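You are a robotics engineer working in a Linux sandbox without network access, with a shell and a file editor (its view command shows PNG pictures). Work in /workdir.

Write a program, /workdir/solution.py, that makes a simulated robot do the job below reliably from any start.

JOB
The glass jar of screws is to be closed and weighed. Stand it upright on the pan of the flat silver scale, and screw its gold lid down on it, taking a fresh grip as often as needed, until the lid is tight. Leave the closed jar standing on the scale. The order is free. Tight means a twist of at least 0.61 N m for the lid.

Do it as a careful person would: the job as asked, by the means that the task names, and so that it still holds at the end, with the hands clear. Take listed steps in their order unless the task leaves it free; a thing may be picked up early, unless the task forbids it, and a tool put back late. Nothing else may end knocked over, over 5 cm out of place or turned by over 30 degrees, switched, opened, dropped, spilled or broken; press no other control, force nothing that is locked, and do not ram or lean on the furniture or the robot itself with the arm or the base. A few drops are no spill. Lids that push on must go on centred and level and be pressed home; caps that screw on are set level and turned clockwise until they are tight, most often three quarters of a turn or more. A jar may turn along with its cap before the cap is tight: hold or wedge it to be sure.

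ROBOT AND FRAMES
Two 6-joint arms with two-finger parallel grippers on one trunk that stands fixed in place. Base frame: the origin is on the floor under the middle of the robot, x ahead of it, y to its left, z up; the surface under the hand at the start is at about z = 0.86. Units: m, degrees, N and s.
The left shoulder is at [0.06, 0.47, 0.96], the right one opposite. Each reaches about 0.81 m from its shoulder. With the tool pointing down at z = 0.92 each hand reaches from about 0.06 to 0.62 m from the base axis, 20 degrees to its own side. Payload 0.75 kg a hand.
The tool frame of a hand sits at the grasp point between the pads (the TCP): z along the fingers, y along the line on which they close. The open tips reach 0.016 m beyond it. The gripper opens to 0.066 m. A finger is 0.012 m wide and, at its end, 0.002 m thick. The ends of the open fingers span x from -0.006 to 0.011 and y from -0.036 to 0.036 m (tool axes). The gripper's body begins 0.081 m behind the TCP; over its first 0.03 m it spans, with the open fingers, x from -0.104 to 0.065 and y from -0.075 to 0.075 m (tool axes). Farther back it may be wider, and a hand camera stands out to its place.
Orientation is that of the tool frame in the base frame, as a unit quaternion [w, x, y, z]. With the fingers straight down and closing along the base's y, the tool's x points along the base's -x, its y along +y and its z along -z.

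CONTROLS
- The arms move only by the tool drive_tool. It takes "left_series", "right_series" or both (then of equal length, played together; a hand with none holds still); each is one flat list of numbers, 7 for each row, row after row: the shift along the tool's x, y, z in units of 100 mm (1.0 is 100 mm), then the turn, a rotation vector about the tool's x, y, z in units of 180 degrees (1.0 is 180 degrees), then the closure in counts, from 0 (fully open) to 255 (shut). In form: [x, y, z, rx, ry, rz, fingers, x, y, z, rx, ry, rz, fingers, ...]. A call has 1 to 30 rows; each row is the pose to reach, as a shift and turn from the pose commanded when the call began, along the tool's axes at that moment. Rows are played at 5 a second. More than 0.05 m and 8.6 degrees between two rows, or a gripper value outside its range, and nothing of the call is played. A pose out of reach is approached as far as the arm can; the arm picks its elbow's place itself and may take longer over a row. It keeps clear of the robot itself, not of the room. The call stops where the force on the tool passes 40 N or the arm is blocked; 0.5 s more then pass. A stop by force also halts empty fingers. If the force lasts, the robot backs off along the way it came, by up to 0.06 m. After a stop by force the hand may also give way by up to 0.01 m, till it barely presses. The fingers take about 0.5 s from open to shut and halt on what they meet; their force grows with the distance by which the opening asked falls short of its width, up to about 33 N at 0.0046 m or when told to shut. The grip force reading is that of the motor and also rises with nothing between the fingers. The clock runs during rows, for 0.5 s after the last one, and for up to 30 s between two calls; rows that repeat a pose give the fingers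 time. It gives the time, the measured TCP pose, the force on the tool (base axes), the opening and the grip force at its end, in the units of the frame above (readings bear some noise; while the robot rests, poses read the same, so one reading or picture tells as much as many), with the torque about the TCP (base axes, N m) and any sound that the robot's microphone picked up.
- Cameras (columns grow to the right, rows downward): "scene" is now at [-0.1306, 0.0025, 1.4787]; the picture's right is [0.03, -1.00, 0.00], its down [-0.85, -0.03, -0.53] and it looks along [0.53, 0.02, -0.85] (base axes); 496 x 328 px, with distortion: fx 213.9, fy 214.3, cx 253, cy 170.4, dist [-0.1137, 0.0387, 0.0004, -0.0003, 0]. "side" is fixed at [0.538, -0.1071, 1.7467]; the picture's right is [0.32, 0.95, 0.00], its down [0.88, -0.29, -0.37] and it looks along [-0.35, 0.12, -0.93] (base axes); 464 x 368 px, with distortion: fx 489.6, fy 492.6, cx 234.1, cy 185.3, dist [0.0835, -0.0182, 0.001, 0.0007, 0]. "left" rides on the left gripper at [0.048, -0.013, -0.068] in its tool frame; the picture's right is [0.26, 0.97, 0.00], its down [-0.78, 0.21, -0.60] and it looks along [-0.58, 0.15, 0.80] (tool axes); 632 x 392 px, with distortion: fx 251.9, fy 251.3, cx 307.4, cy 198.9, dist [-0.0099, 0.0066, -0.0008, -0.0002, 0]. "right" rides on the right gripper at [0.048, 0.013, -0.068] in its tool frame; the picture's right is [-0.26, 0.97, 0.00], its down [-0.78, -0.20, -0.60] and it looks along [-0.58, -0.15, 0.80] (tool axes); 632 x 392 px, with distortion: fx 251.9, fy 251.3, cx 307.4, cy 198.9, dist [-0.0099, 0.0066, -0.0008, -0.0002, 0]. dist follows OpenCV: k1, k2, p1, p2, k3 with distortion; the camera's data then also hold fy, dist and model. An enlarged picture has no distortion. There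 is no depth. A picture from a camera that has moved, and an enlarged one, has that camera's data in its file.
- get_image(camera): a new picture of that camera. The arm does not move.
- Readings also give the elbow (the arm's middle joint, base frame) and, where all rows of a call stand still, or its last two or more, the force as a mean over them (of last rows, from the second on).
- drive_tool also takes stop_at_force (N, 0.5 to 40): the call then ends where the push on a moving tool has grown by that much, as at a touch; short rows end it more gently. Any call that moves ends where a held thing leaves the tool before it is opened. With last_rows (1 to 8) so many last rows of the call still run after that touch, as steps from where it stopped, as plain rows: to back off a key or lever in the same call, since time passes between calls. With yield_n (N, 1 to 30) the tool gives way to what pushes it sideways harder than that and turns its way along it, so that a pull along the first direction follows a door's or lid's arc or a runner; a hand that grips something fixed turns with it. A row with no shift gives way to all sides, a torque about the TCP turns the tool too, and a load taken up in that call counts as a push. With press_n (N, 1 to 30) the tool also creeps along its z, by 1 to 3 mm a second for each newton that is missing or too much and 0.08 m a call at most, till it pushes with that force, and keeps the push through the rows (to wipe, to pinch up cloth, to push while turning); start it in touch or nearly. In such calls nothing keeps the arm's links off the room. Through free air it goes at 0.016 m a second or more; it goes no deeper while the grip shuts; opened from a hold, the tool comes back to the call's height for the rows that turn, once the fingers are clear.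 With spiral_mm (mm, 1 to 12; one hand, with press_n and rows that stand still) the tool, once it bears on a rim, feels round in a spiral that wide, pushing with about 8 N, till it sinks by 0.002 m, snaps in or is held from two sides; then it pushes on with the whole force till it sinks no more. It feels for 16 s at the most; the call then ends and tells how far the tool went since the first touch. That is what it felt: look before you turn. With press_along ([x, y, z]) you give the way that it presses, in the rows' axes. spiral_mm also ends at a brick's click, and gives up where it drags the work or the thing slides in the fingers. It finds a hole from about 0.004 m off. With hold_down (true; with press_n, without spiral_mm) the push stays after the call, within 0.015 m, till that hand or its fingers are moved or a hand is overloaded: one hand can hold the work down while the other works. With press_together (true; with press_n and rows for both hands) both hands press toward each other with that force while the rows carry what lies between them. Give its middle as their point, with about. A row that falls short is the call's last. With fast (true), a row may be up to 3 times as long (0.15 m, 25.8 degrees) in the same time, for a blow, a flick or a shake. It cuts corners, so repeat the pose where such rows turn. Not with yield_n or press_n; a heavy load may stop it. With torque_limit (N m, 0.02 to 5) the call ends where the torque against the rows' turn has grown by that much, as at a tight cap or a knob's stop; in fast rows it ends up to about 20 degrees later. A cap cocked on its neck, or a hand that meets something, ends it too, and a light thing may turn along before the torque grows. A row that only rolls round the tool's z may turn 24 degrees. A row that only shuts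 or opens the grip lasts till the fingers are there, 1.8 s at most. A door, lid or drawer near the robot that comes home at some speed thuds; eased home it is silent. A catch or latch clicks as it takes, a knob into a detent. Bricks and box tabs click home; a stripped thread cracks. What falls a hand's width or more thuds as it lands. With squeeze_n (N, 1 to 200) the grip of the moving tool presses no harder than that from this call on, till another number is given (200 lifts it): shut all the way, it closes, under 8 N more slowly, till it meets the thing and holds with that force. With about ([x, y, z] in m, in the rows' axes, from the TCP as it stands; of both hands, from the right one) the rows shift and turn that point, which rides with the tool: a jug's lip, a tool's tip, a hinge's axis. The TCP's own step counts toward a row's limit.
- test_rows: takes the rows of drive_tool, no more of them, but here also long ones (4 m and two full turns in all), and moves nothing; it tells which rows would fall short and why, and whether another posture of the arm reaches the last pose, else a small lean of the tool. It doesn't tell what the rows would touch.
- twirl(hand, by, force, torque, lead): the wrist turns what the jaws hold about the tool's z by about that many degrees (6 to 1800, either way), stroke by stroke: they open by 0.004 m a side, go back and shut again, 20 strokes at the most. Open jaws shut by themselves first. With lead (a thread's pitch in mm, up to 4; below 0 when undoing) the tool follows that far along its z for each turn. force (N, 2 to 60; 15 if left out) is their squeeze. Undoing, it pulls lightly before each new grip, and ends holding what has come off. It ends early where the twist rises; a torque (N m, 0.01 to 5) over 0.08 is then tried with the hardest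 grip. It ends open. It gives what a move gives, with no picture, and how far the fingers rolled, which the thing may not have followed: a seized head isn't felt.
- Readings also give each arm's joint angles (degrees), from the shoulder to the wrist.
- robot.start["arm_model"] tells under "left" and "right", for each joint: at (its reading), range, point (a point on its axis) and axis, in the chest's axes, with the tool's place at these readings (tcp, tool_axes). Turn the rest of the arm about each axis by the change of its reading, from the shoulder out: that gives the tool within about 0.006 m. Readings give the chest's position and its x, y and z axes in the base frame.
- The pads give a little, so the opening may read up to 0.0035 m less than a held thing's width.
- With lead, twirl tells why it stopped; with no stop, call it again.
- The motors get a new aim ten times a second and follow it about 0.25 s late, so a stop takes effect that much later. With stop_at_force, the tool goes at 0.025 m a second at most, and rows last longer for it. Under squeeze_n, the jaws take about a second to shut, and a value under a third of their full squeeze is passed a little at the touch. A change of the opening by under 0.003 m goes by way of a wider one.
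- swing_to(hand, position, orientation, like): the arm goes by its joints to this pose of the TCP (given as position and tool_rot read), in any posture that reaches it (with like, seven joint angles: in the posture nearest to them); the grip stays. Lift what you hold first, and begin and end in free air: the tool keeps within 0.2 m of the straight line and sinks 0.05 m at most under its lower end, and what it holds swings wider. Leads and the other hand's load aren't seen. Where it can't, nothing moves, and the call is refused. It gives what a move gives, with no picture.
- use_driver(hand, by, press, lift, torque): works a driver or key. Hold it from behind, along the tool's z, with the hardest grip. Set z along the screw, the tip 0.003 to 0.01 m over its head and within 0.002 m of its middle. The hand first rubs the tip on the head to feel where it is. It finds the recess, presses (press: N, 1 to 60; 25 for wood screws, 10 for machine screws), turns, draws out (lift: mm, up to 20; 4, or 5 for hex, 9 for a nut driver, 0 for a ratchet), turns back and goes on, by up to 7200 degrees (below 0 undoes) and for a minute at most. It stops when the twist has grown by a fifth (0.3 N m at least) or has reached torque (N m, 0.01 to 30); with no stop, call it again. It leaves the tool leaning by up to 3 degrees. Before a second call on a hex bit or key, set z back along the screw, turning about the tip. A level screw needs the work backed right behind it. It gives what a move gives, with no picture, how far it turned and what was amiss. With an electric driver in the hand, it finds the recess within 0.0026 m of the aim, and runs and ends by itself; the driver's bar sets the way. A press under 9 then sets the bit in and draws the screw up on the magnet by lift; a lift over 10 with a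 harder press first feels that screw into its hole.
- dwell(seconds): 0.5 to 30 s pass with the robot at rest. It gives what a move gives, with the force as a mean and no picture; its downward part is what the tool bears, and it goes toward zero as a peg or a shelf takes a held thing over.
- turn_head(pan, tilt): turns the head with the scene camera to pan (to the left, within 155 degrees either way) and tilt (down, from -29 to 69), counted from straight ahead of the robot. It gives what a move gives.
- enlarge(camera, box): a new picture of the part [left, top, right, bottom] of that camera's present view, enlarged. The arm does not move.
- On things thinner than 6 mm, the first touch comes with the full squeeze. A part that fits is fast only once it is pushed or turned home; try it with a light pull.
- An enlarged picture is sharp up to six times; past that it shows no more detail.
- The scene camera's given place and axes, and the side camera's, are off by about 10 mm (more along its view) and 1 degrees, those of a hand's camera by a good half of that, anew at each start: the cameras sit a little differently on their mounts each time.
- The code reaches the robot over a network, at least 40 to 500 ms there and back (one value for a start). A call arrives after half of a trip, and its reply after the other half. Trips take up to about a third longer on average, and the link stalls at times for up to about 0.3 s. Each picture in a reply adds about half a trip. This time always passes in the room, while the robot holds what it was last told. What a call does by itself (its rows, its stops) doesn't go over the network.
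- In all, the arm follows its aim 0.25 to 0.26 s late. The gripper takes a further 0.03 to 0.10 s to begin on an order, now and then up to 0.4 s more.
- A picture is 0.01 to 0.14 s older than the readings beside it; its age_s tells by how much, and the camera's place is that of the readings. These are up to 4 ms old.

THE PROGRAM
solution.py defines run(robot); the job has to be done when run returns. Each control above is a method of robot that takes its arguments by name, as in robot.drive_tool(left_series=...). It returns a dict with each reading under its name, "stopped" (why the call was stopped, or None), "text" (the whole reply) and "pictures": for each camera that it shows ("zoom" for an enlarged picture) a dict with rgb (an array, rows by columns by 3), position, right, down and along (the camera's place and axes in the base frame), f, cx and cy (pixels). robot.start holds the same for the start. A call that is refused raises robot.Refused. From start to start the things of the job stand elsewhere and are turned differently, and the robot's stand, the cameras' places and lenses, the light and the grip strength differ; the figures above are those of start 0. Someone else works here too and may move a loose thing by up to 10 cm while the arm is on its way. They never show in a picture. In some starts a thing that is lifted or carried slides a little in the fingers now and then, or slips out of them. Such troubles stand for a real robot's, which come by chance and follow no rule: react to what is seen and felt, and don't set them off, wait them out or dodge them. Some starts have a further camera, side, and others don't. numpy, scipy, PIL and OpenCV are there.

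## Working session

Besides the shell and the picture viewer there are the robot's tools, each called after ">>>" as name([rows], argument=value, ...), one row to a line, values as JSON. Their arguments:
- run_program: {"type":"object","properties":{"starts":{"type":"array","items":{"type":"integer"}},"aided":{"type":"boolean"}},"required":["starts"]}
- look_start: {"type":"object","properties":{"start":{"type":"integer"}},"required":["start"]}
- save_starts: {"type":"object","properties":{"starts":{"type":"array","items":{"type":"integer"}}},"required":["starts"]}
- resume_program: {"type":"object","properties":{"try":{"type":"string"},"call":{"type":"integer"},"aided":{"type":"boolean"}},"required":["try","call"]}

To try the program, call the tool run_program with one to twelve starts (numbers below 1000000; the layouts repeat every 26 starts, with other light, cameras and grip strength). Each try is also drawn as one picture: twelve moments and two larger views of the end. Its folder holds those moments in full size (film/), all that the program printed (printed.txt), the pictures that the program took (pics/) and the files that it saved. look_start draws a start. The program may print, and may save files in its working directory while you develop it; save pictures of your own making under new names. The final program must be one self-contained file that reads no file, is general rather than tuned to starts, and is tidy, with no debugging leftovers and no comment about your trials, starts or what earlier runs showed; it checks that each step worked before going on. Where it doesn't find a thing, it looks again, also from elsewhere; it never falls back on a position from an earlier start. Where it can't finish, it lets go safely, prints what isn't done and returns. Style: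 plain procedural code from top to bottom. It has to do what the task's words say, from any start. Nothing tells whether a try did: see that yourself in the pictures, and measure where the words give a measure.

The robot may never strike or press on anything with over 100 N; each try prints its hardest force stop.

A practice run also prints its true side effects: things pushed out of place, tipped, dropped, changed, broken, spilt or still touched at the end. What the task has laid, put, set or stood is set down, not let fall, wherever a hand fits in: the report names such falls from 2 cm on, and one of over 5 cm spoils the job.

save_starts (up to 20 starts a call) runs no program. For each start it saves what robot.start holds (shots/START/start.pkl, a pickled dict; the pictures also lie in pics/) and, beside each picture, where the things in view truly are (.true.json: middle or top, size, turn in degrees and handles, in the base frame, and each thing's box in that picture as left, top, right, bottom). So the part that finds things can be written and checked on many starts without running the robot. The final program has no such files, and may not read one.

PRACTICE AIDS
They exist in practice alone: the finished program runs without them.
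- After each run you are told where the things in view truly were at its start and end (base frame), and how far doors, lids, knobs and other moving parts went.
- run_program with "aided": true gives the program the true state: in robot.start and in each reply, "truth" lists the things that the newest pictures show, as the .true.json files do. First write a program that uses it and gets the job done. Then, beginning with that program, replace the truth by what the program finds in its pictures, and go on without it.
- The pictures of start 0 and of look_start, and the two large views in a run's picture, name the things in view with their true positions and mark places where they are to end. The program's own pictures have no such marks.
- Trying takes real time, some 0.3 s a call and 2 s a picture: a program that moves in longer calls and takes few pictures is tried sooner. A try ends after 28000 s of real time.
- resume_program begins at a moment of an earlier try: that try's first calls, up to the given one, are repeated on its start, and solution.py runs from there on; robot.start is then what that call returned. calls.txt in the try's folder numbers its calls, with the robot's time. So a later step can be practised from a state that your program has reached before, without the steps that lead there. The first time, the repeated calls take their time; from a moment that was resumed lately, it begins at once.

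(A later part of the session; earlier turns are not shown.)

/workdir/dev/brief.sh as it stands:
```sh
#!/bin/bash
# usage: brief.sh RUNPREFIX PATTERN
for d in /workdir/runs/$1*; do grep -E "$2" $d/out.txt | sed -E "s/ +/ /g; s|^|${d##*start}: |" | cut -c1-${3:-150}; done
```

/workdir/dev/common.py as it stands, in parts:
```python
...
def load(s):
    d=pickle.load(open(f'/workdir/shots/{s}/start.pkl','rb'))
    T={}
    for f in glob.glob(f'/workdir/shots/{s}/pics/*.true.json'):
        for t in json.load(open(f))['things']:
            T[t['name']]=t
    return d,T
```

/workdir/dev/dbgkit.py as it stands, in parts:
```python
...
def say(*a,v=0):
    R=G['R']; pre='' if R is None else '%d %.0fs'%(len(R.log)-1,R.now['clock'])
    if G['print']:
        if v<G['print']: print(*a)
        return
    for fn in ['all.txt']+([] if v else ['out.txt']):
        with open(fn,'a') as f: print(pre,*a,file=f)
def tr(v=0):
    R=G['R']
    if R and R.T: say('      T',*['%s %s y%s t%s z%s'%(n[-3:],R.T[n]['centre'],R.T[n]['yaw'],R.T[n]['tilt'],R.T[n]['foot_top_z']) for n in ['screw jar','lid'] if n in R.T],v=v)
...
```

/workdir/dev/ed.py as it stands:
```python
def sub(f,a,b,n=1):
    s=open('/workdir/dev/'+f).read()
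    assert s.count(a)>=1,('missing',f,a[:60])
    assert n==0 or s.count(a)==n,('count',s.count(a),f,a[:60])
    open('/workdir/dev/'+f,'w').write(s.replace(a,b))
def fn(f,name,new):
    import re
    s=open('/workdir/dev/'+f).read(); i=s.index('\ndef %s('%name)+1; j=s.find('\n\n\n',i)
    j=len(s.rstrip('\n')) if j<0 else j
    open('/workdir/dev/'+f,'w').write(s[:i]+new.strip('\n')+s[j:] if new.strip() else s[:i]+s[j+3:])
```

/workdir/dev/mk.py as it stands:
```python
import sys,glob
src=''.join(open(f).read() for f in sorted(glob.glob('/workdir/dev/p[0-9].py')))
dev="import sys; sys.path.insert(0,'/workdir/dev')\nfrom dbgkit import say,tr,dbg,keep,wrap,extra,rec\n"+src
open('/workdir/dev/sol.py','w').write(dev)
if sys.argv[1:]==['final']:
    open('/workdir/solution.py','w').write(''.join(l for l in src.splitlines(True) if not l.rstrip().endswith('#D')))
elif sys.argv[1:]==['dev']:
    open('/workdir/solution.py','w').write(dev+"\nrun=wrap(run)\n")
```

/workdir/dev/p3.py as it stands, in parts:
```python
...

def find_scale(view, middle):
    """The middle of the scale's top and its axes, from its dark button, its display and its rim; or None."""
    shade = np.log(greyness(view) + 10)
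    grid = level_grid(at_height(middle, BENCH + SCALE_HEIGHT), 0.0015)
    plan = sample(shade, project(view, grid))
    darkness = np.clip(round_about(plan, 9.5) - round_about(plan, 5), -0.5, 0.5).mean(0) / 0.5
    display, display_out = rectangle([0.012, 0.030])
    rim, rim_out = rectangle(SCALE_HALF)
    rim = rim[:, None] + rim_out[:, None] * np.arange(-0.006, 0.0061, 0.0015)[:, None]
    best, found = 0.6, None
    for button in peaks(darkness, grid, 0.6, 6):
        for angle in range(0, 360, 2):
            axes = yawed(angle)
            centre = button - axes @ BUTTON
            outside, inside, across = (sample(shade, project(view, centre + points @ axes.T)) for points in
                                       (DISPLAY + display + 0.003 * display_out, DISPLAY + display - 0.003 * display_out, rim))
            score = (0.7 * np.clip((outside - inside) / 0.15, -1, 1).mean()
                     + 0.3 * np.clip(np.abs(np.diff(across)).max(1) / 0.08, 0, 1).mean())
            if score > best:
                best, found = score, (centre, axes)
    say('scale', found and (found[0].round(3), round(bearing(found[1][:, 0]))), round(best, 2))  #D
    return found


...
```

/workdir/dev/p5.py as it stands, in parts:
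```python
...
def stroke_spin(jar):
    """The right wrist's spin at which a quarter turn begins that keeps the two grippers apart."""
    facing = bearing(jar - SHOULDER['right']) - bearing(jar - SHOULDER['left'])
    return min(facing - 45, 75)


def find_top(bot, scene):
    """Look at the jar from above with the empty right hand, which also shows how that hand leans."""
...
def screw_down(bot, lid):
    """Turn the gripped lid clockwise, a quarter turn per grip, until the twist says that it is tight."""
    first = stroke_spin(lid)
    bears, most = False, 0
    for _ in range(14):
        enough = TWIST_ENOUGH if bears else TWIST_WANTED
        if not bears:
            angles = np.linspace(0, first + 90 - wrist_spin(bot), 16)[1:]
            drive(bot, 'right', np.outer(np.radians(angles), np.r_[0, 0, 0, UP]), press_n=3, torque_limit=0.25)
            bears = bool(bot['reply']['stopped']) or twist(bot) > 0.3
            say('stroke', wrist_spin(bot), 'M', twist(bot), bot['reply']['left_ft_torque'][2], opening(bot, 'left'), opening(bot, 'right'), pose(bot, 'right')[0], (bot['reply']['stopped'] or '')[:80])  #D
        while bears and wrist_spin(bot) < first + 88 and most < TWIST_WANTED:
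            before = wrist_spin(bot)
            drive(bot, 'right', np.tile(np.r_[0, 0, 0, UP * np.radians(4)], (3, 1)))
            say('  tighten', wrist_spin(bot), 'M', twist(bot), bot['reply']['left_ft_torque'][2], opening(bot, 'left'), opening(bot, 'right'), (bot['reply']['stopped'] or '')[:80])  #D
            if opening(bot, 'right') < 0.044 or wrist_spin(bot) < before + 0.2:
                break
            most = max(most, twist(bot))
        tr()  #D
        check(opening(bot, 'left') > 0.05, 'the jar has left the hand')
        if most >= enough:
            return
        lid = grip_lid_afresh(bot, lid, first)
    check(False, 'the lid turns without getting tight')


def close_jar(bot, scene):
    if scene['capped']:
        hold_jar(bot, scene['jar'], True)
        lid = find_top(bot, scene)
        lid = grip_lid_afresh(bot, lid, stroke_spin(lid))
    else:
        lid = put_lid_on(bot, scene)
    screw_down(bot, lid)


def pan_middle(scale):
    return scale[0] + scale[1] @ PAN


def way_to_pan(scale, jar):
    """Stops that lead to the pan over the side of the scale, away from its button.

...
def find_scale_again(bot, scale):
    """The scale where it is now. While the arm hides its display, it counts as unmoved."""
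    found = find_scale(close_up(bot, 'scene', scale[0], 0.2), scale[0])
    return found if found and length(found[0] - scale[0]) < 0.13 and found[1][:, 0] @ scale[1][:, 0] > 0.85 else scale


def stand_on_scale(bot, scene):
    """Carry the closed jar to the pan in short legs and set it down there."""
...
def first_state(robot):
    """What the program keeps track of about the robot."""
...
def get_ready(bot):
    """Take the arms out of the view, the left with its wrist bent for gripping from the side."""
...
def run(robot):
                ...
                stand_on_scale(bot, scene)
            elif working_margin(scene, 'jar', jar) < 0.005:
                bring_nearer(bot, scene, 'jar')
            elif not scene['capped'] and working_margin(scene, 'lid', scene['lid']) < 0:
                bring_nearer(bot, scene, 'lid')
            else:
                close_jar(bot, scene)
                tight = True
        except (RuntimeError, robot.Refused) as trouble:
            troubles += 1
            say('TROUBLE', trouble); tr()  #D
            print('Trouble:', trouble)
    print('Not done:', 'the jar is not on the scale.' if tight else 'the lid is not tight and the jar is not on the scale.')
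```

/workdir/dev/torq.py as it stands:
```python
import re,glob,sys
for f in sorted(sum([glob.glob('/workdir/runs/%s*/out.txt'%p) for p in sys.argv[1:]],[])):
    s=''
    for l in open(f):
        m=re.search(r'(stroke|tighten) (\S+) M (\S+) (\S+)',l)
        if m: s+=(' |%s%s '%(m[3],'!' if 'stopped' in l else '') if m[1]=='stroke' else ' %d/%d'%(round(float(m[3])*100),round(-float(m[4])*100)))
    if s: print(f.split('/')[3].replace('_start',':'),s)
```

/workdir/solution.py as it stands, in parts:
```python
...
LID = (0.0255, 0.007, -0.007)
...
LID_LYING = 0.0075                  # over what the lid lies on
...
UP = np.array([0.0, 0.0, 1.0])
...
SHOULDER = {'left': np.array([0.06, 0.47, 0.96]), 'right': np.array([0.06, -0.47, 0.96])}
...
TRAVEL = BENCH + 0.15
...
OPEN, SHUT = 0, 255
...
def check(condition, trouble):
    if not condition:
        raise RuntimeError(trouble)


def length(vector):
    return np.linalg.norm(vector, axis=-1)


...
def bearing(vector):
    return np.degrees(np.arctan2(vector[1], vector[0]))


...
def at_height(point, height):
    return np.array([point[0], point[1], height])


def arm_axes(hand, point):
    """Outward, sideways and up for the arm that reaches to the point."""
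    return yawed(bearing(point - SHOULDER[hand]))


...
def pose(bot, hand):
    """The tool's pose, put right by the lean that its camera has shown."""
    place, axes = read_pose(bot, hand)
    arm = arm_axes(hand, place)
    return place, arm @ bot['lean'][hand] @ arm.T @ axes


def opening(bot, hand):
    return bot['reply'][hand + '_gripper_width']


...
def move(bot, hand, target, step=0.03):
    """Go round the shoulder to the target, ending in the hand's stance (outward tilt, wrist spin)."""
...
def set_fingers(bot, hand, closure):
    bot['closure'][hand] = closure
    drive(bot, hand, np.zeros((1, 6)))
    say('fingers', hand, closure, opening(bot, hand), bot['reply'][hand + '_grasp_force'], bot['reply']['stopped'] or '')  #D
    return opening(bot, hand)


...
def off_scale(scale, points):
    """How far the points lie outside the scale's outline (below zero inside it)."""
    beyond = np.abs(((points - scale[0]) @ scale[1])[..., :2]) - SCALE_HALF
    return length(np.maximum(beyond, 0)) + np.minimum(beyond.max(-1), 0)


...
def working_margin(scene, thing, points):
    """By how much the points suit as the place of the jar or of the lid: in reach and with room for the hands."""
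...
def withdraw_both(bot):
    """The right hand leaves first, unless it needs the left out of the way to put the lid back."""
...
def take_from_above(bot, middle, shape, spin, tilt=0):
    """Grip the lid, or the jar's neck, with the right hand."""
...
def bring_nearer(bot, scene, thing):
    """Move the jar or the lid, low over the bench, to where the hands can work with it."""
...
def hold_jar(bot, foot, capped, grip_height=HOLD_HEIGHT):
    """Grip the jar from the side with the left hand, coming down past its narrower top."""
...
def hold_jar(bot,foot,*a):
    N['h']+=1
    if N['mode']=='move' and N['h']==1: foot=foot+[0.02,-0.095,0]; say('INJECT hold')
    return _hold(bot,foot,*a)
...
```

```bash
cd /workdir/dev && for s in 100 104; do grep -A34 'INJECT' ../runs/023_start$s/out.txt | grep -E 'INJ|press|T jar|over collar|stroke|TROUBLE' | sed -E 's/ +/ /g' | cut -c1-190 | head -14; done; python3 torq.py 023;  ./brief.sh 023_start106 'past lid|INJECT|over collar' ; cd ..; python3 - <<'E'
import pickle,re,glob,collections
C=collections.Counter()
for f in glob.glob('/workdir/runs/02[1-3]*/log.pkl'):
    for n,k,r in pickle.load(open(f,'rb'))[1:]:
        for l in r.get('text','').split('\n'):
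            if re.search('sound|heard|thud|crack|click|micro',l): C[(f.split('/')[3],l[:100])]+=1
print(C)
E
```

```text
66 86s INJECT tilt 7
72 96s press {'press_n': 4} []
73 96s T jar [0.395, -0.151, 0.907] y-105.0 t0 z[0.86, 0.953] lid [0.396, -0.152, 0.954] y-67.0 t7 z[0.943, 0.966]
73 96s over collar [ 1.2 1.8 17.5] [ 0.3 2.6 19.2]
74 114s press {'press_n': 8, 'spiral_mm': 5} ['the right tool went since the first touch: [-0.0016, -0.0017, -0.001]']
75 114s T jar [0.394, -0.152, 0.907] y-106.0 t1 z[0.86, 0.954] lid [0.394, -0.153, 0.954] y-70.0 t7 z[0.942, 0.965]
75 114s over collar [-0.3 0.5 16.1] [-1.2 1.3 17.6]
78 122s stroke 150.0 M 0.06 -0.06 0.0552 0.0489 [ 0.3976 -0.1516 0.961 ] 
78 122s T jar [0.397, -0.15, 0.907] y-105.0 t1 z[0.86, 0.954] lid [0.398, -0.15, 0.953] y-159.0 t3 z[0.944, 0.963]
87 139s stroke 149.8 M 0.05 -0.11 0.0552 0.0496 [ 0.4019 -0.1484 0.9615] 
87 139s T jar [0.4, -0.149, 0.907] y-105.0 t1 z[0.86, 0.954] lid [0.4, -0.148, 0.951] y114.0 t1 z[0.943, 0.959]
99 161s stroke 149.7 M 0.15 -0.18 0.0552 0.0493 [ 0.4013 -0.1492 0.9591] 
99 161s T jar [0.399, -0.149, 0.907] y-105.0 t1 z[0.859, 0.954] lid [0.4, -0.149, 0.95] y26.0 t1 z[0.942, 0.959]
111 184s stroke 134.2 M -0.22 0.21 0.0552 0.0489 [ 0.4037 -0.1497 0.9588] stopped in row 13 (right hand): the torque grew by the amount asked; the command
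66 97s INJECT tilt 13
77 116s press {'press_n': 4} []
78 116s T jar [0.328, -0.191, 0.907] y150.0 t1 z[0.86, 0.954] lid [0.331, -0.19, 0.965] y-38.0 t13 z[0.952, 0.979]
78 116s over collar [-0.5 -0.8 28.6] [ 1.4 -0.4 30.2]
79 134s press {'press_n': 8, 'spiral_mm': 5} ['the right tool went since the first touch: [0.0036, 0.0103, -0.0032]']
80 134s T jar [0.327, -0.191, 0.906] y150.0 t0 z[0.86, 0.953] lid [0.334, -0.18, 0.962] y-35.0 t9 z[0.951, 0.974]
80 134s over collar [ 2.9 9.2 25.1] [ 5.2 8.7 25.8]
80 134s TROUBLE the lid does not sit on the neck
80 134s T jar [0.327, -0.191, 0.906] y150.0 t0 z[0.86, 0.953] lid [0.334, -0.18, 0.962] y-35.0 t9 z[0.951, 0.974]
114 187s T jar [0.327, -0.191, 0.906] y149.0 t0 z[0.86, 0.953] lid [0.302, -0.068, 0.867] y-25.0 t0 z[0.86, 0.875]
136 225s T jar [0.327, -0.191, 0.906] y149.0 t0 z[0.86, 0.953] lid [0.303, -0.067, 0.868] y-24.0 t0 z[0.861, 0.876]
023:100  |0.06  |0.05  |0.15  |-0.22!  48/38 65/50 71/58 89/67 96/79
023:104  |0.14  |0.1  |-0.57!  38/36 73/64 87/70 81/55 52/43 70/60 77/65 93/74
023:106  |0.1  |0.07  |-0.29!  52/42 63/53 79/66 89/77 108/91
106: 13 12s INJECT 1 [ 0.3176 -0.1461 0.86 ] [ 0.2887 -0.0234 0.86 ]
106: 27 32s INJECT 2 [ 0.2827 -0.1961 0.86 ] [ 0.2888 -0.0233 0.86 ]
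106: 41 51s INJECT 3 [ 0.3626 -0.1461 0.86 ] [ 0.3008 -0.0354 0.86 ]
106: 62 95s INJECT hold
106: 94 156s INJECT 4 [ 0.3626 -0.1461 0.86 ] [ 0.2891 -0.103 0.86 ]
106: 115 185s INJECT 5 [ 0.3626 -0.1461 0.86 ] [ 0.2891 -0.023 0.86 ]
106: 159 263s past lid [ 0.3779 -0.1457 0.9364] seen 0.44
106: 162 267s past lid [ 0.3754 -0.1453 0.9363] seen 0.66
106: 166 274s over collar [-0.1 0.1 15.2] [ 0.3 0.1 15.3]
106: 225 380s INJECT 6 [ 0.4054 -0.1847 0.86 ] None
106: 241 407s INJECT 7 [ 0.3654 -0.1447 0.86 ] None
106: 343 528s INJECT 8 [0.4007 0.1587 0.878 ] None
Counter()
```

```bash
cd /workdir/dev && python3 - <<'E'
import re,glob,collections,numpy as np
T=[];F=[];seen=collections.defaultdict(list)
for f in sorted(glob.glob('/workdir/runs/01[3-9]*/out.txt')+glob.glob('/workdir/runs/02*/out.txt')):
    Ls=open(f).read().split('\n'); r=f.split('/')[3].replace('_start',':')
    for i,l in enumerate(Ls):
        m=re.search(r'scale \(array\(\[([^\]]*)\]\), (\S+)\) (\S+)',l)
        if m:
            p=[float(x) for x in m[1].split(',')]; again='fingers left' in ''.join(Ls[i-3:i]) and ' 255 ' in ''.join(Ls[i-3:i])
            (T if abs(int(m[2]))<8 and .35<p[0]<.5 and .05<p[1]<.22 else F).append((float(m[3]),r,again,p[:2],m[2]))
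        m=re.search(r'found (\w+) (.*?) \[.*\] (\S+)',l)
        if m: seen[m[1],m[2]].append((float(m[3]),r))
        m=re.search(r'(held lid|past lid|look r).*seen (\S+)',l)
        if m and r>'015': seen[m[1]].append((float(m[2]),r))
print(len(T),[t[:3] for t in sorted(T)[:8]]); print(len(F),sorted(F)[::-1][:6])
for k,v in seen.items(): print(k,len(v),sorted(v)[:7])
E
```

```text
282 [(0.62, '021:43', False), (0.65, '018:43', True), (0.72, '015:19', False), (0.72, '018:44', False), (0.72, '023:104', False), (0.73, '015:19', False), (0.73, '015:19', False), (0.76, '014:10', False)]
34 [(0.77, '019:4', False, [0.306, 0.26], '106'), (0.71, '017:17', False, [0.31, 0.27], '102'), (0.7, '016:4', False, [0.304, 0.271], '104'), (0.69, '023:106', True, [0.374, -0.161], '-144'), (0.68, '021:101', True, [0.301, -0.038], '108'), (0.67, '022:101', False, [0.4, 0.175], '108')]
('scene', 'lid') 246 [(0.93, '022:106'), (0.93, '023:106'), (0.93, '023:106'), (0.94, '015:14'), (0.94, '015:19'), (0.96, '014:5'), (0.96, '015:19')]
('scene', 'open jar') 168 [(0.68, '014:15'), (0.7, '014:15'), (0.71, '014:15'), (0.92, '014:0'), (0.92, '018:44'), (0.94, '014:1'), (0.94, '015:14')]
('scene', 'capped jar') 201 [(0.56, '014:15'), (0.56, '014:15'), (0.56, '014:15'), (0.56, '014:15'), (0.57, '014:15'), (0.58, '014:15'), (0.88, '016:18')]
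look r 811 [(0.02, '023:106'), (0.44, '015:20'), (0.47, '023:104'), (0.52, '016:21'), (0.53, '017:17'), (0.56, '023:104'), (0.57, '015:11')]
held lid 99 [(0.84, '018:29'), (0.86, '021:102'), (0.87, '016:18'), (0.87, '016:18'), (0.87, '016:21'), (0.87, '018:43'), (0.88, '015:19')]
past lid 117 [(0.38, '016:13'), (0.44, '023:106'), (0.46, '015:19'), (0.48, '016:4'), (0.48, '018:29'), (0.49, '015:12'), (0.5, '019:4')]
```

```bash
cd /workdir/dev && python3 - <<'E'
import re,glob,collections,numpy as np
D=collections.defaultdict(list)
for f in sorted(glob.glob('/workdir/runs/01[4-9]*/out.txt')+glob.glob('/workdir/runs/02*/out.txt')):
    r=f.split('/')[3].replace('_start',':'); held=False
    for l in open(f):
        if 'fingers left' in l: held=' 255 ' in l
        m=re.search(r'^(\d+).*scale \(array\(\[([^\]]*)\]\), (\S+)\) (\S+)',l)
        if m:
            p=[float(x) for x in m[2].split(',')]
            D[abs(int(m[3]))<8 and .35<p[0]<.5 and .05<p[1]<.22,held].append((float(m[4]),r,m[1],m[3]))
        if 'scale None' in l: D[None,held].append((0,r))
for k,v in D.items(): print('true,held',k,len(v),sorted(v,reverse=not k[0])[:7])
E
```

```text
true,held (True, False) 251 [(0.72, '015:19', '43', '2'), (0.73, '015:19', '152', '2'), (0.73, '015:19', '6', '2'), (0.76, '014:10', '81', '0'), (0.76, '014:15', '178', '2'), (0.76, '021:101', '288', '2'), (0.76, '021:101', '587', '2')]
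true,held (True, True) 31 [(0.62, '021:43', '233', '2'), (0.65, '018:43', '347', '2'), (0.72, '018:44', '257', '0'), (0.72, '023:104', '304', '0'), (0.77, '017:9', '249', '2'), (0.77, '021:13', '254', '0'), (0.79, '019:13', '191', '0')]
true,held (None, True) 15 [(0, '023:104'), (0, '022:35'), (0, '022:105'), (0, '021:43'), (0, '021:35'), (0, '019:43'), (0, '018:44')]
true,held (False, True) 34 [(0.77, '019:4', '206', '106'), (0.71, '017:17', '261', '102'), (0.7, '016:4', '178', '104'), (0.69, '023:106', '263', '-144'), (0.68, '021:101', '669', '108'), (0.67, '022:101', '226', '108'), (0.67, '021:102', '201', '-22')]
```

```bash
cd /workdir/dev && cat > e10.py <<'E'
from ed import *
sub('p3.py','def find_scale(view, middle):','def find_scale(view, middle, least=0.6):')
sub('p3.py','best, found = 0.6, None','best, found = least, None')
sub('p5.py',"scale[0], 0.2), scale[0])","scale[0], 0.2), scale[0], least=0.7)")
sub('p5.py',"except (RuntimeError, robot.Refused)","except (RuntimeError, ValueError, robot.Refused)")
E
python3 e10.py; python3 mk.py final; cd ..; python3 - <<'E'
import ast,re
s=open('solution.py').read(); t=ast.parse(s)
loads={n.id for n in ast.walk(t) if isinstance(n,ast.Name) and isinstance(n.ctx,ast.Load)}
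for n in t.body:
    if isinstance(n,ast.FunctionDef):
        if n.name not in loads: print('unused fn',n.name)
        L={m.id for m in ast.walk(n) if isinstance(m,ast.Name) and isinstance(m.ctx,ast.Load)}
        S={m.id for m in ast.walk(n) if isinstance(m,ast.Name) and isinstance(m.ctx,ast.Store)}|{a.arg for a in n.args.args}
        if S-L-{'_'}: print(n.name,S-L-{'_'})
    elif isinstance(n,ast.Assign):
        for m in ast.walk(n.targets[0]):
            if isinstance(m,ast.Name) and m.id not in loads: print('unused',m.id)
print(len(s.split('\n')),max(map(len,s.split('\n'))),sum(len(l)>120 for l in s.split('\n')),re.findall(r'say\(|dbg|tr\(\)|keep\(|rec\(',s))
E
sed -n '/^def hold_jar/,/^def wrist_spin/p;/^def way_to_pan/,$p' solution.py
```

```text
unused fn run
992 131 10 []
def hold_jar(bot, foot, capped, grip_height=HOLD_HEIGHT):
    """Grip the jar from the side with the left hand, coming down past its narrower top."""
    shape, height = (CAP, LID_CLOSED) if capped else (COLLAR, COLLAR_HEIGHT)
    top = foot + UP * height
    move(bot, 'left', from_shoulder('left', bearing(top - SHOULDER['left']), 0.35, TRAVEL + 0.01))
    for roll, back, over_foot, span in SIDE_APPROACH:
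        bot['stance']['left'] = (SIDE_TILT, roll)
        target = top - arm_axes('left', top)[:, 0] * back + UP * (max(over_foot, grip_height) - height)
        settle(bot, 'left', target, 0.0015 + back / 20, 0.008 + back / 5)
        if span:
            top = look(bot, 'left', top, shape, span, level=span < 0.05, least=0.65 if roll else 0.45)
        if roll:
            check_in_place(bot, 'left', foot + UP * height, top)
        if back < 0.05 and length((top - SHOULDER['left'])[:2]) > SIDE_REACH:
            bot['reach'] = min(bot['reach'], length((foot - SHOULDER['left'])[:2]) - 0.02)
            check(False, 'the jar is too far for the left hand')
    width = set_fingers(bot, 'left', SHUT)
    check((0.052 if grip_height < COLLAR_HEIGHT else 0.043) < width < 0.063, 'the left hand did not get hold of the jar')
    relax(bot, 'left', 0.5)


# ---------------------------------------------------------------- the job

def stroke_spin(jar):
    """The right wrist's spin at which a quarter turn begins that keeps the two grippers apart."""
    facing = bearing(jar - SHOULDER['right']) - bearing(jar - SHOULDER['left'])
    return min(facing - 45, 75)


def find_top(bot, scene):
    """Look at the jar from above with the empty right hand, which also shows how that hand leans."""
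    shape, height = (CAP, LID_CLOSED) if scene['capped'] else (COLLAR, COLLAR_HEIGHT)
    bot['stance']['right'] = (0, stroke_spin(scene['jar']))
    move(bot, 'right', scene['jar'] + UP * (RIM_HEIGHT + 0.07))
    top = look(bot, 'right', scene['jar'] + UP * height, shape, 0.05)
    check_in_place(bot, 'right', scene['jar'] + UP * height, top)
    for span in (0.015, 0.008):
        settle(bot, 'right', top + UP * (RIM_HEIGHT - height + 0.025), 0.002)
        top = look(bot, 'right', top, shape, span, level=not scene['capped'])
    move(bot, 'right', scene['jar'] + UP * (RIM_HEIGHT + 0.07))
    return top


def put_lid_on(bot, scene):
    """Fetch the lid, take hold of the jar, and set the lid level on its neck. Returns the collar's middle."""
    collar = find_top(bot, scene)
    lid = scene['lid'] + UP * LID_LYING
    spin = stroke_spin(collar)
    if length(scene['jar'] - scene['lid']) < 0.13:
        spin = (bearing(lid - SHOULDER['right']) - bearing(scene['jar'] - lid) + 180) % 360 - 180
    take_from_above(bot, lid, LID, np.clip(spin, -150, 150))
    move(bot, 'right', at_height(pose(bot, 'right')[0], TRAVEL + 0.01), 0.02)

    bot['stance']['right'] = (0, stroke_spin(collar))
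    move(bot, 'right', at_height(collar - 0.14 * arm_axes('right', collar)[:, 1], TRAVEL + 0.01), 0.025)
    hold_jar(bot, scene['jar'], False)

    aside = 0.026 * (arm_axes('right', collar) @ yawed(-stroke_spin(collar)))[:, 0]
    move(bot, 'right', at_height(pose(bot, 'right')[0], collar[2] + 0.12))
    settle(bot, 'right', collar + aside + UP * 0.12, 0.004, 0.025)
    offset, _ = look_at_held_lid(bot, PADS)
    collar = look_past_lid(bot, collar, offset, 0.045)
    settle(bot, 'right', collar + 0.8 * aside + UP * (0.035 + offset[2]), 0.002)
    offset, axis = look_at_held_lid(bot, offset)
    check(slope(axis) < 8, 'the lid hangs askew in the fingers')
    collar = look_past_lid(bot, collar, offset, 0.01)
    on_rim = RIM_HEIGHT - COLLAR_HEIGHT + LID_LYING
    for gap in (0.009, 0.003):
        settle(bot, 'right', collar + UP * (on_rim + gap) - pose(bot, 'right')[1] @ offset, 0.0008)
    for options in ({'press_n': 4}, {'press_n': 8, 'spiral_mm': 5}):
        drive(bot, 'right', np.zeros((12, 6)), **options)
        place, axes = pose(bot, 'right')
        lid = look(bot, 'right', place + axes @ offset, CAP, 0.006, least=0.25)
        if lid[2] - collar[2] < on_rim - 0.005:
            break
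    check(0.007 < lid[2] - collar[2] < on_rim - 0.003, 'the lid does not sit on the neck')
    bot['put down at']['right'] = None
    relax(bot, 'right')
    return lid


def wrist_spin(bot):
def way_to_pan(scale, jar):
    """Stops that lead to the pan over the side of the scale, away from its button.

    They lie so close that the fingers are still round a jar that slips on the way from one to the next.
    """
    corners = [jar, pan_middle(scale)]
    if off_scale(scale, jar) > 0:
        sideways = scale[1][:, 1]
        corners.insert(1, corners[1] + sideways * np.clip((jar - corners[1]) @ sideways, -0.115, 0.115))
    return [jar] + [place for start, end in zip(corners, corners[1:])
                    for place in np.linspace(start, end, 2 + int(length(end - start) / 0.016))[1:]]


def face_of_held_jar(bot):
    """The level edges on the near side of the jar in the left hand, unrolled with a row for each millimetre."""
    place = pose(bot, 'left')[0]
    view = close_up(bot, 'left', place, 0.08)
    heights, angles = np.mgrid[-0.034:0.022:0.0005, -0.6:0.6:0.02]
    face = np.stack([-0.004 - 0.028 * np.cos(angles), 0.028 * np.sin(angles), heights], -1) @ SIDE_AXES
    shade = np.log(sample(greyness(view), project(view, place + face @ pose(bot, 'left')[1].T)) + 10)
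    return np.clip(np.diff(cv2.GaussianBlur(shade, (0, 0), 2)[::2, ::2], axis=0), -0.1, 0.1)


def slide_in_grip(bot, grip):
    """How far the jar has slid down in the fingers. More than a little is trouble, as is a narrower grip."""
    match = cv2.matchTemplate(face_of_held_jar(bot), grip['face'][16:-4, 4:-4], cv2.TM_CCOEFF_NORMED).max(1)
    slide = (16 - match.argmax()) * 0.001
    check(opening(bot, 'left') > grip['width'] - 0.003 and match.max() > 0.4 and slide < 0.0055, 'the jar has slipped')
    return max(slide, 0)


def carry(bot, grip, scale, foot):
    """Bring the held jar to hang low over the foot; near the scale, as high as it has to hang over that."""
    outside = off_scale(scale, foot)
    standing = at_height(foot, BENCH + SCALE_HEIGHT * (outside < 0)) + grip['foot to tool']
    rise = 0.013 + SCALE_HEIGHT * (0 <= outside and min(outside - 0.04, camera_margin(scale, foot)) < 0.025)
    if abs(outside) > 0.038:
        bot['put down at']['left'] = standing
    for _ in range(5):
        move(bot, 'left', standing + UP * (rise + grip['slide']), 0.012)
        grip['slide'] = slide_in_grip(bot, grip)
        if pose(bot, 'left')[0][2] > standing[2] + rise + grip['slide'] - 0.003:
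            return
    check(False, 'the jar does not come up')


def find_scale_again(bot, scale):
    """The scale where it is now. While the arm hides its display, it counts as unmoved."""
    found = find_scale(close_up(bot, 'scene', scale[0], 0.2), scale[0], least=0.7)
    return found if found and length(found[0] - scale[0]) < 0.13 and found[1][:, 0] @ scale[1][:, 0] > 0.85 else scale


def stand_on_scale(bot, scene):
    """Carry the closed jar to the pan in short legs and set it down there."""
    foot, scale = scene['jar'], scene['scale']
    by_body = foot[2] > BENCH or camera_margin(scale, foot) > 0
    hold_jar(bot, foot, True, CARRY_HEIGHT if by_body else LID_CLOSED)
    place = bot['put down at']['left'] = pose(bot, 'left')[0]
    grip = {'foot to tool': place - foot, 'width': opening(bot, 'left'), 'face': face_of_held_jar(bot), 'slide': 0}
    for _ in range(4):
        scale = find_scale_again(bot, scale)
        if length((foot - pan_middle(scale))[:2]) < 0.02:
            break
        for foot in way_to_pan(scale, foot):
            carry(bot, grip, scale, foot)
    set_down(bot, 'left', bot['put down at']['left'])


def first_state(robot):
    """What the program keeps track of about the robot."""
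    start = robot.start
    return {'robot': robot, 'reply': start, 'model': start['arm_model'], 'pictures': dict(start['pictures']),
            'cast': {camera: colour_cast(picture) for camera, picture in start['pictures'].items()},
            'mount': {hand: camera_mount(start['pictures'][hand], hand, start[hand + '_gripper_width']) for hand in SHOULDER},
            'stance': {'left': (SIDE_TILT, 0), 'right': (0, 0)}, 'closure': dict.fromkeys(SHOULDER, OPEN),
            'lean': dict.fromkeys(SHOULDER, np.eye(3)), 'command': dict.fromkeys(SHOULDER),
            'put down at': dict.fromkeys(SHOULDER), 'doubted': dict.fromkeys(SHOULDER, np.zeros(3)),
            'reach': SIDE_REACH - 0.02}


def get_ready(bot):
    """Take the arms out of the view, the left with its wrist bent for gripping from the side."""
    robot, place = bot['robot'], rest_place('left')
    axes = arm_axes('left', place) @ SIDE_AXES
    move(bot, 'right', rest_place('right'))
    bot['reply'] = robot.swing_to(hand='left', position=place.tolist(), like=[20, -15, 0, 147, 0, -30, 0],
                                  orientation=np.roll(Rotation.from_matrix(axes).as_quat(), 1).tolist())
    check(not bot['reply']['stopped'], 'the left arm does not get to its resting place')
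    for hand in SHOULDER:
        if not bot['mount'][hand]:
            bot['mount'][hand] = camera_mount(robot.get_image(camera=hand)['pictures'][hand], hand, opening(bot, hand))
        check(bot['mount'][hand], f'the {hand} camera does not show its fingers')


def run(robot):
    bot = first_state(robot)
    ready, tight, troubles = False, False, 0
    for stage in range(35):
        if troubles > 15:
            break
        try:
            if not ready:
                get_ready(bot)
                ready = True
            withdraw_both(bot)
            if troubles > 12 or stage > 30:
                break
            scene = survey(bot)
            tight = tight and scene['capped']
            jar, scale = scene['jar'], scene['scale']
            if tight and length((jar - pan_middle(scale))[:2]) < 0.03:
                print('The closed jar stands on the scale.')
                return
            if tight and length((jar - SHOULDER['left'])[:2]) < bot['reach'] + 0.012:
                stand_on_scale(bot, scene)
            elif working_margin(scene, 'jar', jar) < 0.005:
                bring_nearer(bot, scene, 'jar')
            elif not scene['capped'] and working_margin(scene, 'lid', scene['lid']) < 0:
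                bring_nearer(bot, scene, 'lid')
            else:
                close_jar(bot, scene)
                tight = True
        except (RuntimeError, ValueError, robot.Refused) as trouble:
            troubles += 1
            print('Trouble:', trouble)
    print('Not done:', 'the jar is not on the scale.' if tight else 'the lid is not tight and the jar is not on the scale.')
```

```bash
cd /workdir/dev && cat > e11.py <<'E'
from ed import *
s=open('p5.py').read()
a=s.index("def put_lid_on("); b=s.index("    aside = 0.026")
s=s[:a]+'''def fetch_lid(bot, scene):
    """Pick the lid up, with the gripper's body turned away from a jar close by, and wait with it beyond the jar."""
    jar, lid = scene['jar'], scene['lid']
    spin = stroke_spin(jar)
    if length(jar - lid) < 0.13:
        spin = (bearing(lid - SHOULDER['right']) - bearing(jar - lid) + 180) % 360 - 180
    take_from_above(bot, lid + UP * LID_LYING, LID, np.clip(spin, -150, 150))
    move(bot, 'right', at_height(pose(bot, 'right')[0], TRAVEL + 0.01), 0.02)
    bot['stance']['right'] = (0, stroke_spin(jar))
    move(bot, 'right', at_height(jar - 0.14 * arm_axes('right', jar)[:, 1], TRAVEL + 0.01), 0.025)
    check(opening(bot, 'right') > 0.04, 'the lid has left the hand')


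def put_lid_on(bot, collar):
    """Set the held lid level on the neck over the collar and press it down. Returns the lid's middle."""
'''+s[b:]
open('p5.py','w').write(s)
fn('p5.py','close_jar','''
def close_jar(bot, scene):
    """Hold the jar, set the lid on it unless it is there already, and screw it tight."""
    top = find_top(bot, scene)
    if scene['capped']:
        wait_beyond(bot, scene['jar'])
    else:
        fetch_lid(bot, scene)
    hold_jar(bot, scene['jar'], scene['capped'])
    if scene['capped']:
        top = find_top(bot, scene)
        lid = grip_lid_afresh(bot, top, stroke_spin(top))
    else:
        lid = put_lid_on(bot, top)
    screw_down(bot, lid)
''')
fn('p5.py','close_jar','''
def close_jar(bot, scene):
    """Hold the jar, set the lid on it unless it is there already, and screw it tight."""
    if scene['capped']:
        hold_jar(bot, scene['jar'], True)
        lid = find_top(bot, scene)
        lid = grip_lid_afresh(bot, lid, stroke_spin(lid))
    else:
        collar = find_top(bot, scene)
        fetch_lid(bot, scene)
        hold_jar(bot, scene['jar'], False)
        lid = put_lid_on(bot, collar)
    screw_down(bot, lid)
''')
fn('p5.py','run','''
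def run(robot):
    """Clear the hands, look, and do the next stage of the job, until it is seen to be done."""
    bot = first_state(robot)
    ready, tight, patience = False, False, 45
    while patience > -8:        # what is left below zero only serves to let go
        patience -= 1
        try:
            if not ready:
                get_ready(bot)
                ready = True
            withdraw_both(bot)
            if patience < 0:
                break
            scene = survey(bot)
            tight = tight and scene['capped']
            jar, scale = scene['jar'], scene['scale']
            if tight and length((jar - pan_middle(scale))[:2]) < 0.03:
                print('The closed jar stands on the scale.')
                return
            if tight and length((jar - SHOULDER['left'])[:2]) < bot['reach'] + 0.012:
                stand_on_scale(bot, scene)
            elif working_margin(scene, 'jar', jar) < 0.005:
                bring_nearer(bot, scene, 'jar')
            elif not scene['capped'] and working_margin(scene, 'lid', scene['lid']) < 0:
                bring_nearer(bot, scene, 'lid')
            else:
                close_jar(bot, scene)
                tight = True
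        except (RuntimeError, ValueError, robot.Refused) as trouble:
            patience -= 2
            say('TROUBLE', trouble); tr()  #D
            print('Trouble:', trouble)
    print('Not done: the jar is not on the scale' + ('.' if tight else ' and its lid is not tight.'))
''')
sub('p5.py',"""        if most >= enough:
            return
""","""        if most >= enough:
            print(f'The lid is tight: the wrist read {most:.2f} N m.')
            return
""")
E
python3 e11.py; cat > inj2.py <<'E'

_survey,_afresh,_carry,_fetch=survey,grip_lid_afresh,carry,fetch_lid
N={'s':0,'a':0,'c':0,'f':0}
def survey(bot):
    s=_survey(bot); N['s']+=1
    if N['s']==1:
        N['d']=0.012 if s['lid'][1]>-0.045 else 0.028 if s['jar'][0]>0.36 else 0.0
        if N['d']==0.012:
            say('INJECT bring lid'); bring_nearer(bot,s,'lid'); check(False,'injected')
    return s
def fetch_lid(bot,s):
    _fetch(bot,s); N['f']+=1
    if N['f']==1 and N['d']==0.0:
        say('INJECT drop lid'); set_fingers(bot,'right',40); set_fingers(bot,'right',SHUT); check(opening(bot, 'right') > 0.04, 'the lid has left the hand')
def grip_lid_afresh(*a):
    N['a']+=1
    check(N['a']!=1 or N['d']==0,'injected after first stroke')
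    return _afresh(*a)
def carry(bot,grip,scale,foot):
    _carry(bot,grip,scale,foot)
    if not N['c'] and off_scale(scale,foot)<N['d']+0.008:
        N['c']=1; say('INJECT slack',off_scale(scale,foot)); tr(); set_fingers(bot,'left',10); tr(); set_fingers(bot,'left',SHUT); tr()
E
python3 mk.py dev; cat inj2.py >> ../solution.py
```

```text
(no output)
```

>>> run_program(starts=[106,100,104], aided=true)

```text
start 106: the program ran to its end; ended at 569 s after 370 calls; force stops 0; side effects: none; picture: runs/024_start106/film.png
truly, at the start (base frame, m): screw jar middle [0.372, -0.142, 0.906], turned 29.0 degrees; kitchen scale pan top [0.418, 0.15, 0.878], turned -90.0 degrees; kitchen scale tare button middle [0.314, 0.095, 0.879], slid to -0.0 (shut 0.0, open 0.002); lid middle [0.3, -0.02, 0.867], turned -90.0 degrees; kitchen scale middle [0.4, 0.15, 0.869], turned -90.0 degrees; test card middle [0.31, 0.325, 0.86], turned 0.0 degrees; label roll middle [0.6, 0.05, 0.886], turned -90.0 degrees; relay socket middle [0.618, -0.305, 0.869], turned -89.0 degrees; short rail clamp middle [0.595, -0.353, 0.866], turned -81.0 degrees; relay socket middle [0.637, -0.311, 0.885], turned -50.0 degrees; long rail clamp middle [0.593, -0.38, 0.866], turned -90.0 degrees; relay socket middle [0.667, -0.313, 0.897], turned -106.0 degrees; relay socket middle [0.632, -0.373, 0.885], turned -70.0 degrees; relay socket middle [0.63, -0.369, 0.869], turned -67.0 degrees
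truly, at the end (base frame, m): screw jar middle [0.417, 0.155, 0.924], turned 29.0 degrees; kitchen scale pan top [0.418, 0.15, 0.878], turned -90.0 degrees; lid middle [0.417, 0.155, 0.967], turned -20.0 degrees; test card middle [0.31, 0.325, 0.86], turned 0.0 degrees; rubber stamp middle [0.6, 0.31, 0.899], turned -80.0 degrees; kitchen scale middle [0.4, 0.15, 0.869], turned -90.0 degrees; microfibre cloth middle [0.412, 0.548, 0.863], its own corners [[0.287, 0.676, 0.863], [0.282, 0.432, 0.864], [0.529, 0.426, 0.863], [0.533, 0.669, 0.864]], 100% lying open; ink pad middle [0.685, 0.32, 0.866], turned -90.0 degrees; dryer heat dial middle [0.731, 0.45, 0.986], turned to -50.0 degrees (shut -50.0, open 50.0); kitchen scale tare button middle [0.314, 0.095, 0.879], slid to -0.0 (shut 0.0, open 0.002); printer power switch middle [0.707, 0.174, 0.945], turned to -25.0 degrees (shut -25.0, open 25.0); label roll middle [0.6, 0.05, 0.886], turned -90.0 degrees; print key middle [0.712, 0.11, 0.935], slid to -0.0 (shut 0.0, open 0.004); long rail clamp middle [0.593, -0.38, 0.866], turned -90.0 degrees; dryer door middle [0.729, 0.598, 0.988], turned to 0.0 degrees (shut 0.0, open 110.0); grey terminal block with a red wire middle [0.594, -0.449, 0.864], turned -90.0 degrees
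truly, parts that move: kitchen scale tare button slides from 0 (shut) to 2 (open) mm: -0 at the start, -0 to -0 on the way, -0 at the end; dryer heat dial turns from -50 (shut) to 50 (open) degrees: -50 at the start, -50 to -50 on the way, -50 at the end; printer power switch turns from -25 (shut) to 25 (open) degrees: -25 at the start, -25 to -25 on the way, -25 at the end; print key slides from 0 (shut) to 4 (open) mm: -0 at the start, -0 to -0 on the way, -0 at the end; dryer door turns from 0 (shut) to 110 (open) degrees: 0 at the start, 0 to 0 on the way, 0 at the end; dryer heat switch turns from -25 (shut) to 25 (open) degrees: -25 at the start, -25 to -25 on the way, -25 at the end; printer lid turns from 0 (shut) to 105 (open) degrees: -0 at the start, -0 to -0 on the way, -0 at the end
Trouble: injected
Trouble: injected after first stroke
The lid is tight: the wrist read 0.91 N m.
Trouble: the jar has slipped
The closed jar stands on the scale.

start 100: the program ran to its end; ended at 436 s after 351 calls; force stops 0; side effects: none; picture: runs/024_start100/film.png
truly, at the start (base frame, m): screw jar middle [0.396, -0.151, 0.906], turned -104.0 degrees; kitchen scale pan top [0.418, 0.1, 0.878], turned -90.0 degrees; kitchen scale tare button middle [0.314, 0.045, 0.879], slid to -0.0 (shut 0.0, open 0.002); lid middle [0.3, -0.07, 0.867], turned -90.0 degrees; kitchen scale middle [0.4, 0.1, 0.869], turned -90.0 degrees; test card middle [0.31, 0.275, 0.86], turned 0.0 degrees; label roll middle [0.6, 0.0, 0.886], turned -90.0 degrees; short rail clamp middle [0.595, -0.403, 0.866], turned -81.0 degrees; relay socket middle [0.618, -0.355, 0.869], turned -89.0 degrees; relay socket middle [0.637, -0.362, 0.885], turned -50.0 degrees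; long rail clamp middle [0.593, -0.43, 0.866], turned -90.0 degrees; relay socket middle [0.632, -0.423, 0.885], turned -70.0 degrees; rubber stamp middle [0.6, 0.26, 0.899], turned -80.0 degrees; relay socket middle [0.667, -0.363, 0.897], turned -106.0 degrees; relay socket middle [0.644, -0.439, 0.899], turned 117.0 degrees; relay socket middle [0.63, -0.419, 0.869], turned -67.0 degrees
truly, at the end (base frame, m): screw jar middle [0.419, 0.107, 0.924], turned -72.0 degrees; kitchen scale pan top [0.418, 0.105, 0.878], turned -90.0 degrees; test card middle [0.31, 0.275, 0.86], turned 0.0 degrees; lid middle [0.419, 0.107, 0.967], turned 54.0 degrees; rubber stamp middle [0.6, 0.26, 0.899], turned -80.0 degrees; microfibre cloth middle [0.412, 0.498, 0.863], its own corners [[0.287, 0.626, 0.863], [0.282, 0.382, 0.864], [0.529, 0.376, 0.863], [0.533, 0.619, 0.864]], 100% lying open; kitchen scale middle [0.4, 0.105, 0.869], turned -90.0 degrees; ink pad middle [0.685, 0.27, 0.866], turned -90.0 degrees; dryer heat dial middle [0.731, 0.4, 0.986], turned to -50.0 degrees (shut -50.0, open 50.0); kitchen scale tare button middle [0.314, 0.05, 0.879], slid to -0.0 (shut 0.0, open 0.002); printer power switch middle [0.707, 0.124, 0.945], turned to -25.0 degrees (shut -25.0, open 25.0); dryer door middle [0.73, 0.547, 0.988], turned to 0.0 degrees (shut 0.0, open 110.0); long rail clamp middle [0.593, -0.43, 0.866], turned -90.0 degrees; short rail clamp middle [0.595, -0.403, 0.866], turned -81.0 degrees; grey terminal block with a red wire middle [0.594, -0.499, 0.864], turned -90.0 degrees; label roll middle [0.6, 0.0, 0.886], turned -90.0 degrees
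truly, parts that move: kitchen scale tare button slides from 0 (shut) to 2 (open) mm: -0 at the start, -0 to -0 on the way, -0 at the end; dryer heat dial turns from -50 (shut) to 50 (open) degrees: -50 at the start, -50 to -50 on the way, -50 at the end; printer power switch turns from -25 (shut) to 25 (open) degrees: -25 at the start, -25 to -25 on the way, -25 at the end; dryer door turns from 0 (shut) to 110 (open) degrees: 0 at the start, 0 to 0 on the way, 0 at the end; print key slides from 0 (shut) to 4 (open) mm: -0 at the start, -0 to -0 on the way, -0 at the end; printer lid turns from 0 (shut) to 105 (open) degrees: -0 at the start, -0 to -0 on the way, -0 at the end; grey push button cap slides from 0 (shut) to 5 (open) mm: -0 at the start, -0 to -0 on the way, -0 at the end
Trouble: injected after first stroke
The lid is tight: the wrist read 1.12 N m.
Trouble: the jar has slipped
The closed jar stands on the scale.

start 104: the program ran to its end; ended at 508 s after 383 calls; force stops 0; side effects: none; picture: runs/024_start104/film.png
truly, at the start (base frame, m): screw jar middle [0.33, -0.19, 0.906], turned 150.0 degrees; kitchen scale pan top [0.418, 0.1, 0.878], turned -90.0 degrees; microfibre cloth middle [0.412, 0.498, 0.863], its own corners [[0.287, 0.626, 0.863], [0.282, 0.382, 0.864], [0.529, 0.376, 0.863], [0.533, 0.619, 0.864]], 100% lying open; test card middle [0.31, 0.275, 0.86], turned 0.0 degrees; lid middle [0.3, -0.07, 0.867], turned -90.0 degrees; short rail clamp middle [0.595, -0.403, 0.866], turned -81.0 degrees; relay socket middle [0.618, -0.355, 0.869], turned -89.0 degrees; long rail clamp middle [0.593, -0.43, 0.866], turned -90.0 degrees; relay socket middle [0.637, -0.362, 0.885], turned -50.0 degrees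; kitchen scale tare button middle [0.314, 0.045, 0.879], slid to -0.0 (shut 0.0, open 0.002); relay socket middle [0.632, -0.423, 0.885], turned -70.0 degrees
truly, at the end (base frame, m): screw jar middle [0.423, 0.1, 0.924], turned 163.0 degrees; kitchen scale pan top [0.418, 0.1, 0.878], turned -90.0 degrees; test card middle [0.31, 0.275, 0.86], turned 0.0 degrees; lid middle [0.423, 0.1, 0.967], turned 68.0 degrees; rubber stamp middle [0.6, 0.26, 0.899], turned -80.0 degrees; microfibre cloth middle [0.412, 0.498, 0.863], its own corners [[0.287, 0.626, 0.863], [0.282, 0.382, 0.864], [0.529, 0.376, 0.863], [0.533, 0.619, 0.864]], 100% lying open; kitchen scale middle [0.4, 0.1, 0.869], turned -90.0 degrees; ink pad middle [0.685, 0.27, 0.866], turned -90.0 degrees; dryer heat dial middle [0.731, 0.4, 0.986], turned to -50.0 degrees (shut -50.0, open 50.0); dryer heat switch middle [0.726, 0.4, 0.915], turned to -25.0 degrees (shut -25.0, open 25.0); kitchen scale tare button middle [0.314, 0.045, 0.879], slid to -0.0 (shut 0.0, open 0.002); long rail clamp middle [0.593, -0.43, 0.866], turned -90.0 degrees; dryer door middle [0.73, 0.547, 0.988], turned to 0.0 degrees (shut 0.0, open 110.0); short rail clamp middle [0.595, -0.403, 0.866], turned -81.0 degrees; label roll middle [0.6, 0.0, 0.886], turned -90.0 degrees; grey terminal block with a red wire middle [0.594, -0.499, 0.864], turned -90.0 degrees
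truly, parts that move: kitchen scale tare button slides from 0 (shut) to 2 (open) mm: -0 at the start, -0 to -0 on the way, -0 at the end; dryer heat dial turns from -50 (shut) to 50 (open) degrees: -50 at the start, -50 to -50 on the way, -50 at the end; dryer heat switch turns from -25 (shut) to 25 (open) degrees: -25 at the start, -25 to -25 on the way, -25 at the end; printer power switch turns from -25 (shut) to 25 (open) degrees: -25 at the start, -25 to -25 on the way, -25 at the end; dryer door turns from 0 (shut) to 110 (open) degrees: 0 at the start, 0 to 0 on the way, 0 at the end; print key slides from 0 (shut) to 4 (open) mm: -0 at the start, -0 to -0 on the way, -0 at the end; printer lid turns from 0 (shut) to 105 (open) degrees: -0 at the start, -0 to -0 on the way, -0 at the end; grey push button cap slides from 0 (shut) to 5 (open) mm: -0 at the start, -0 to -0 on the way, -0 at the end
Trouble: the lid has left the hand
The lid is tight: the wrist read 0.98 N m.
Trouble: the jar has slipped
Trouble: the jar has slipped
The closed jar stands on the scale.
```

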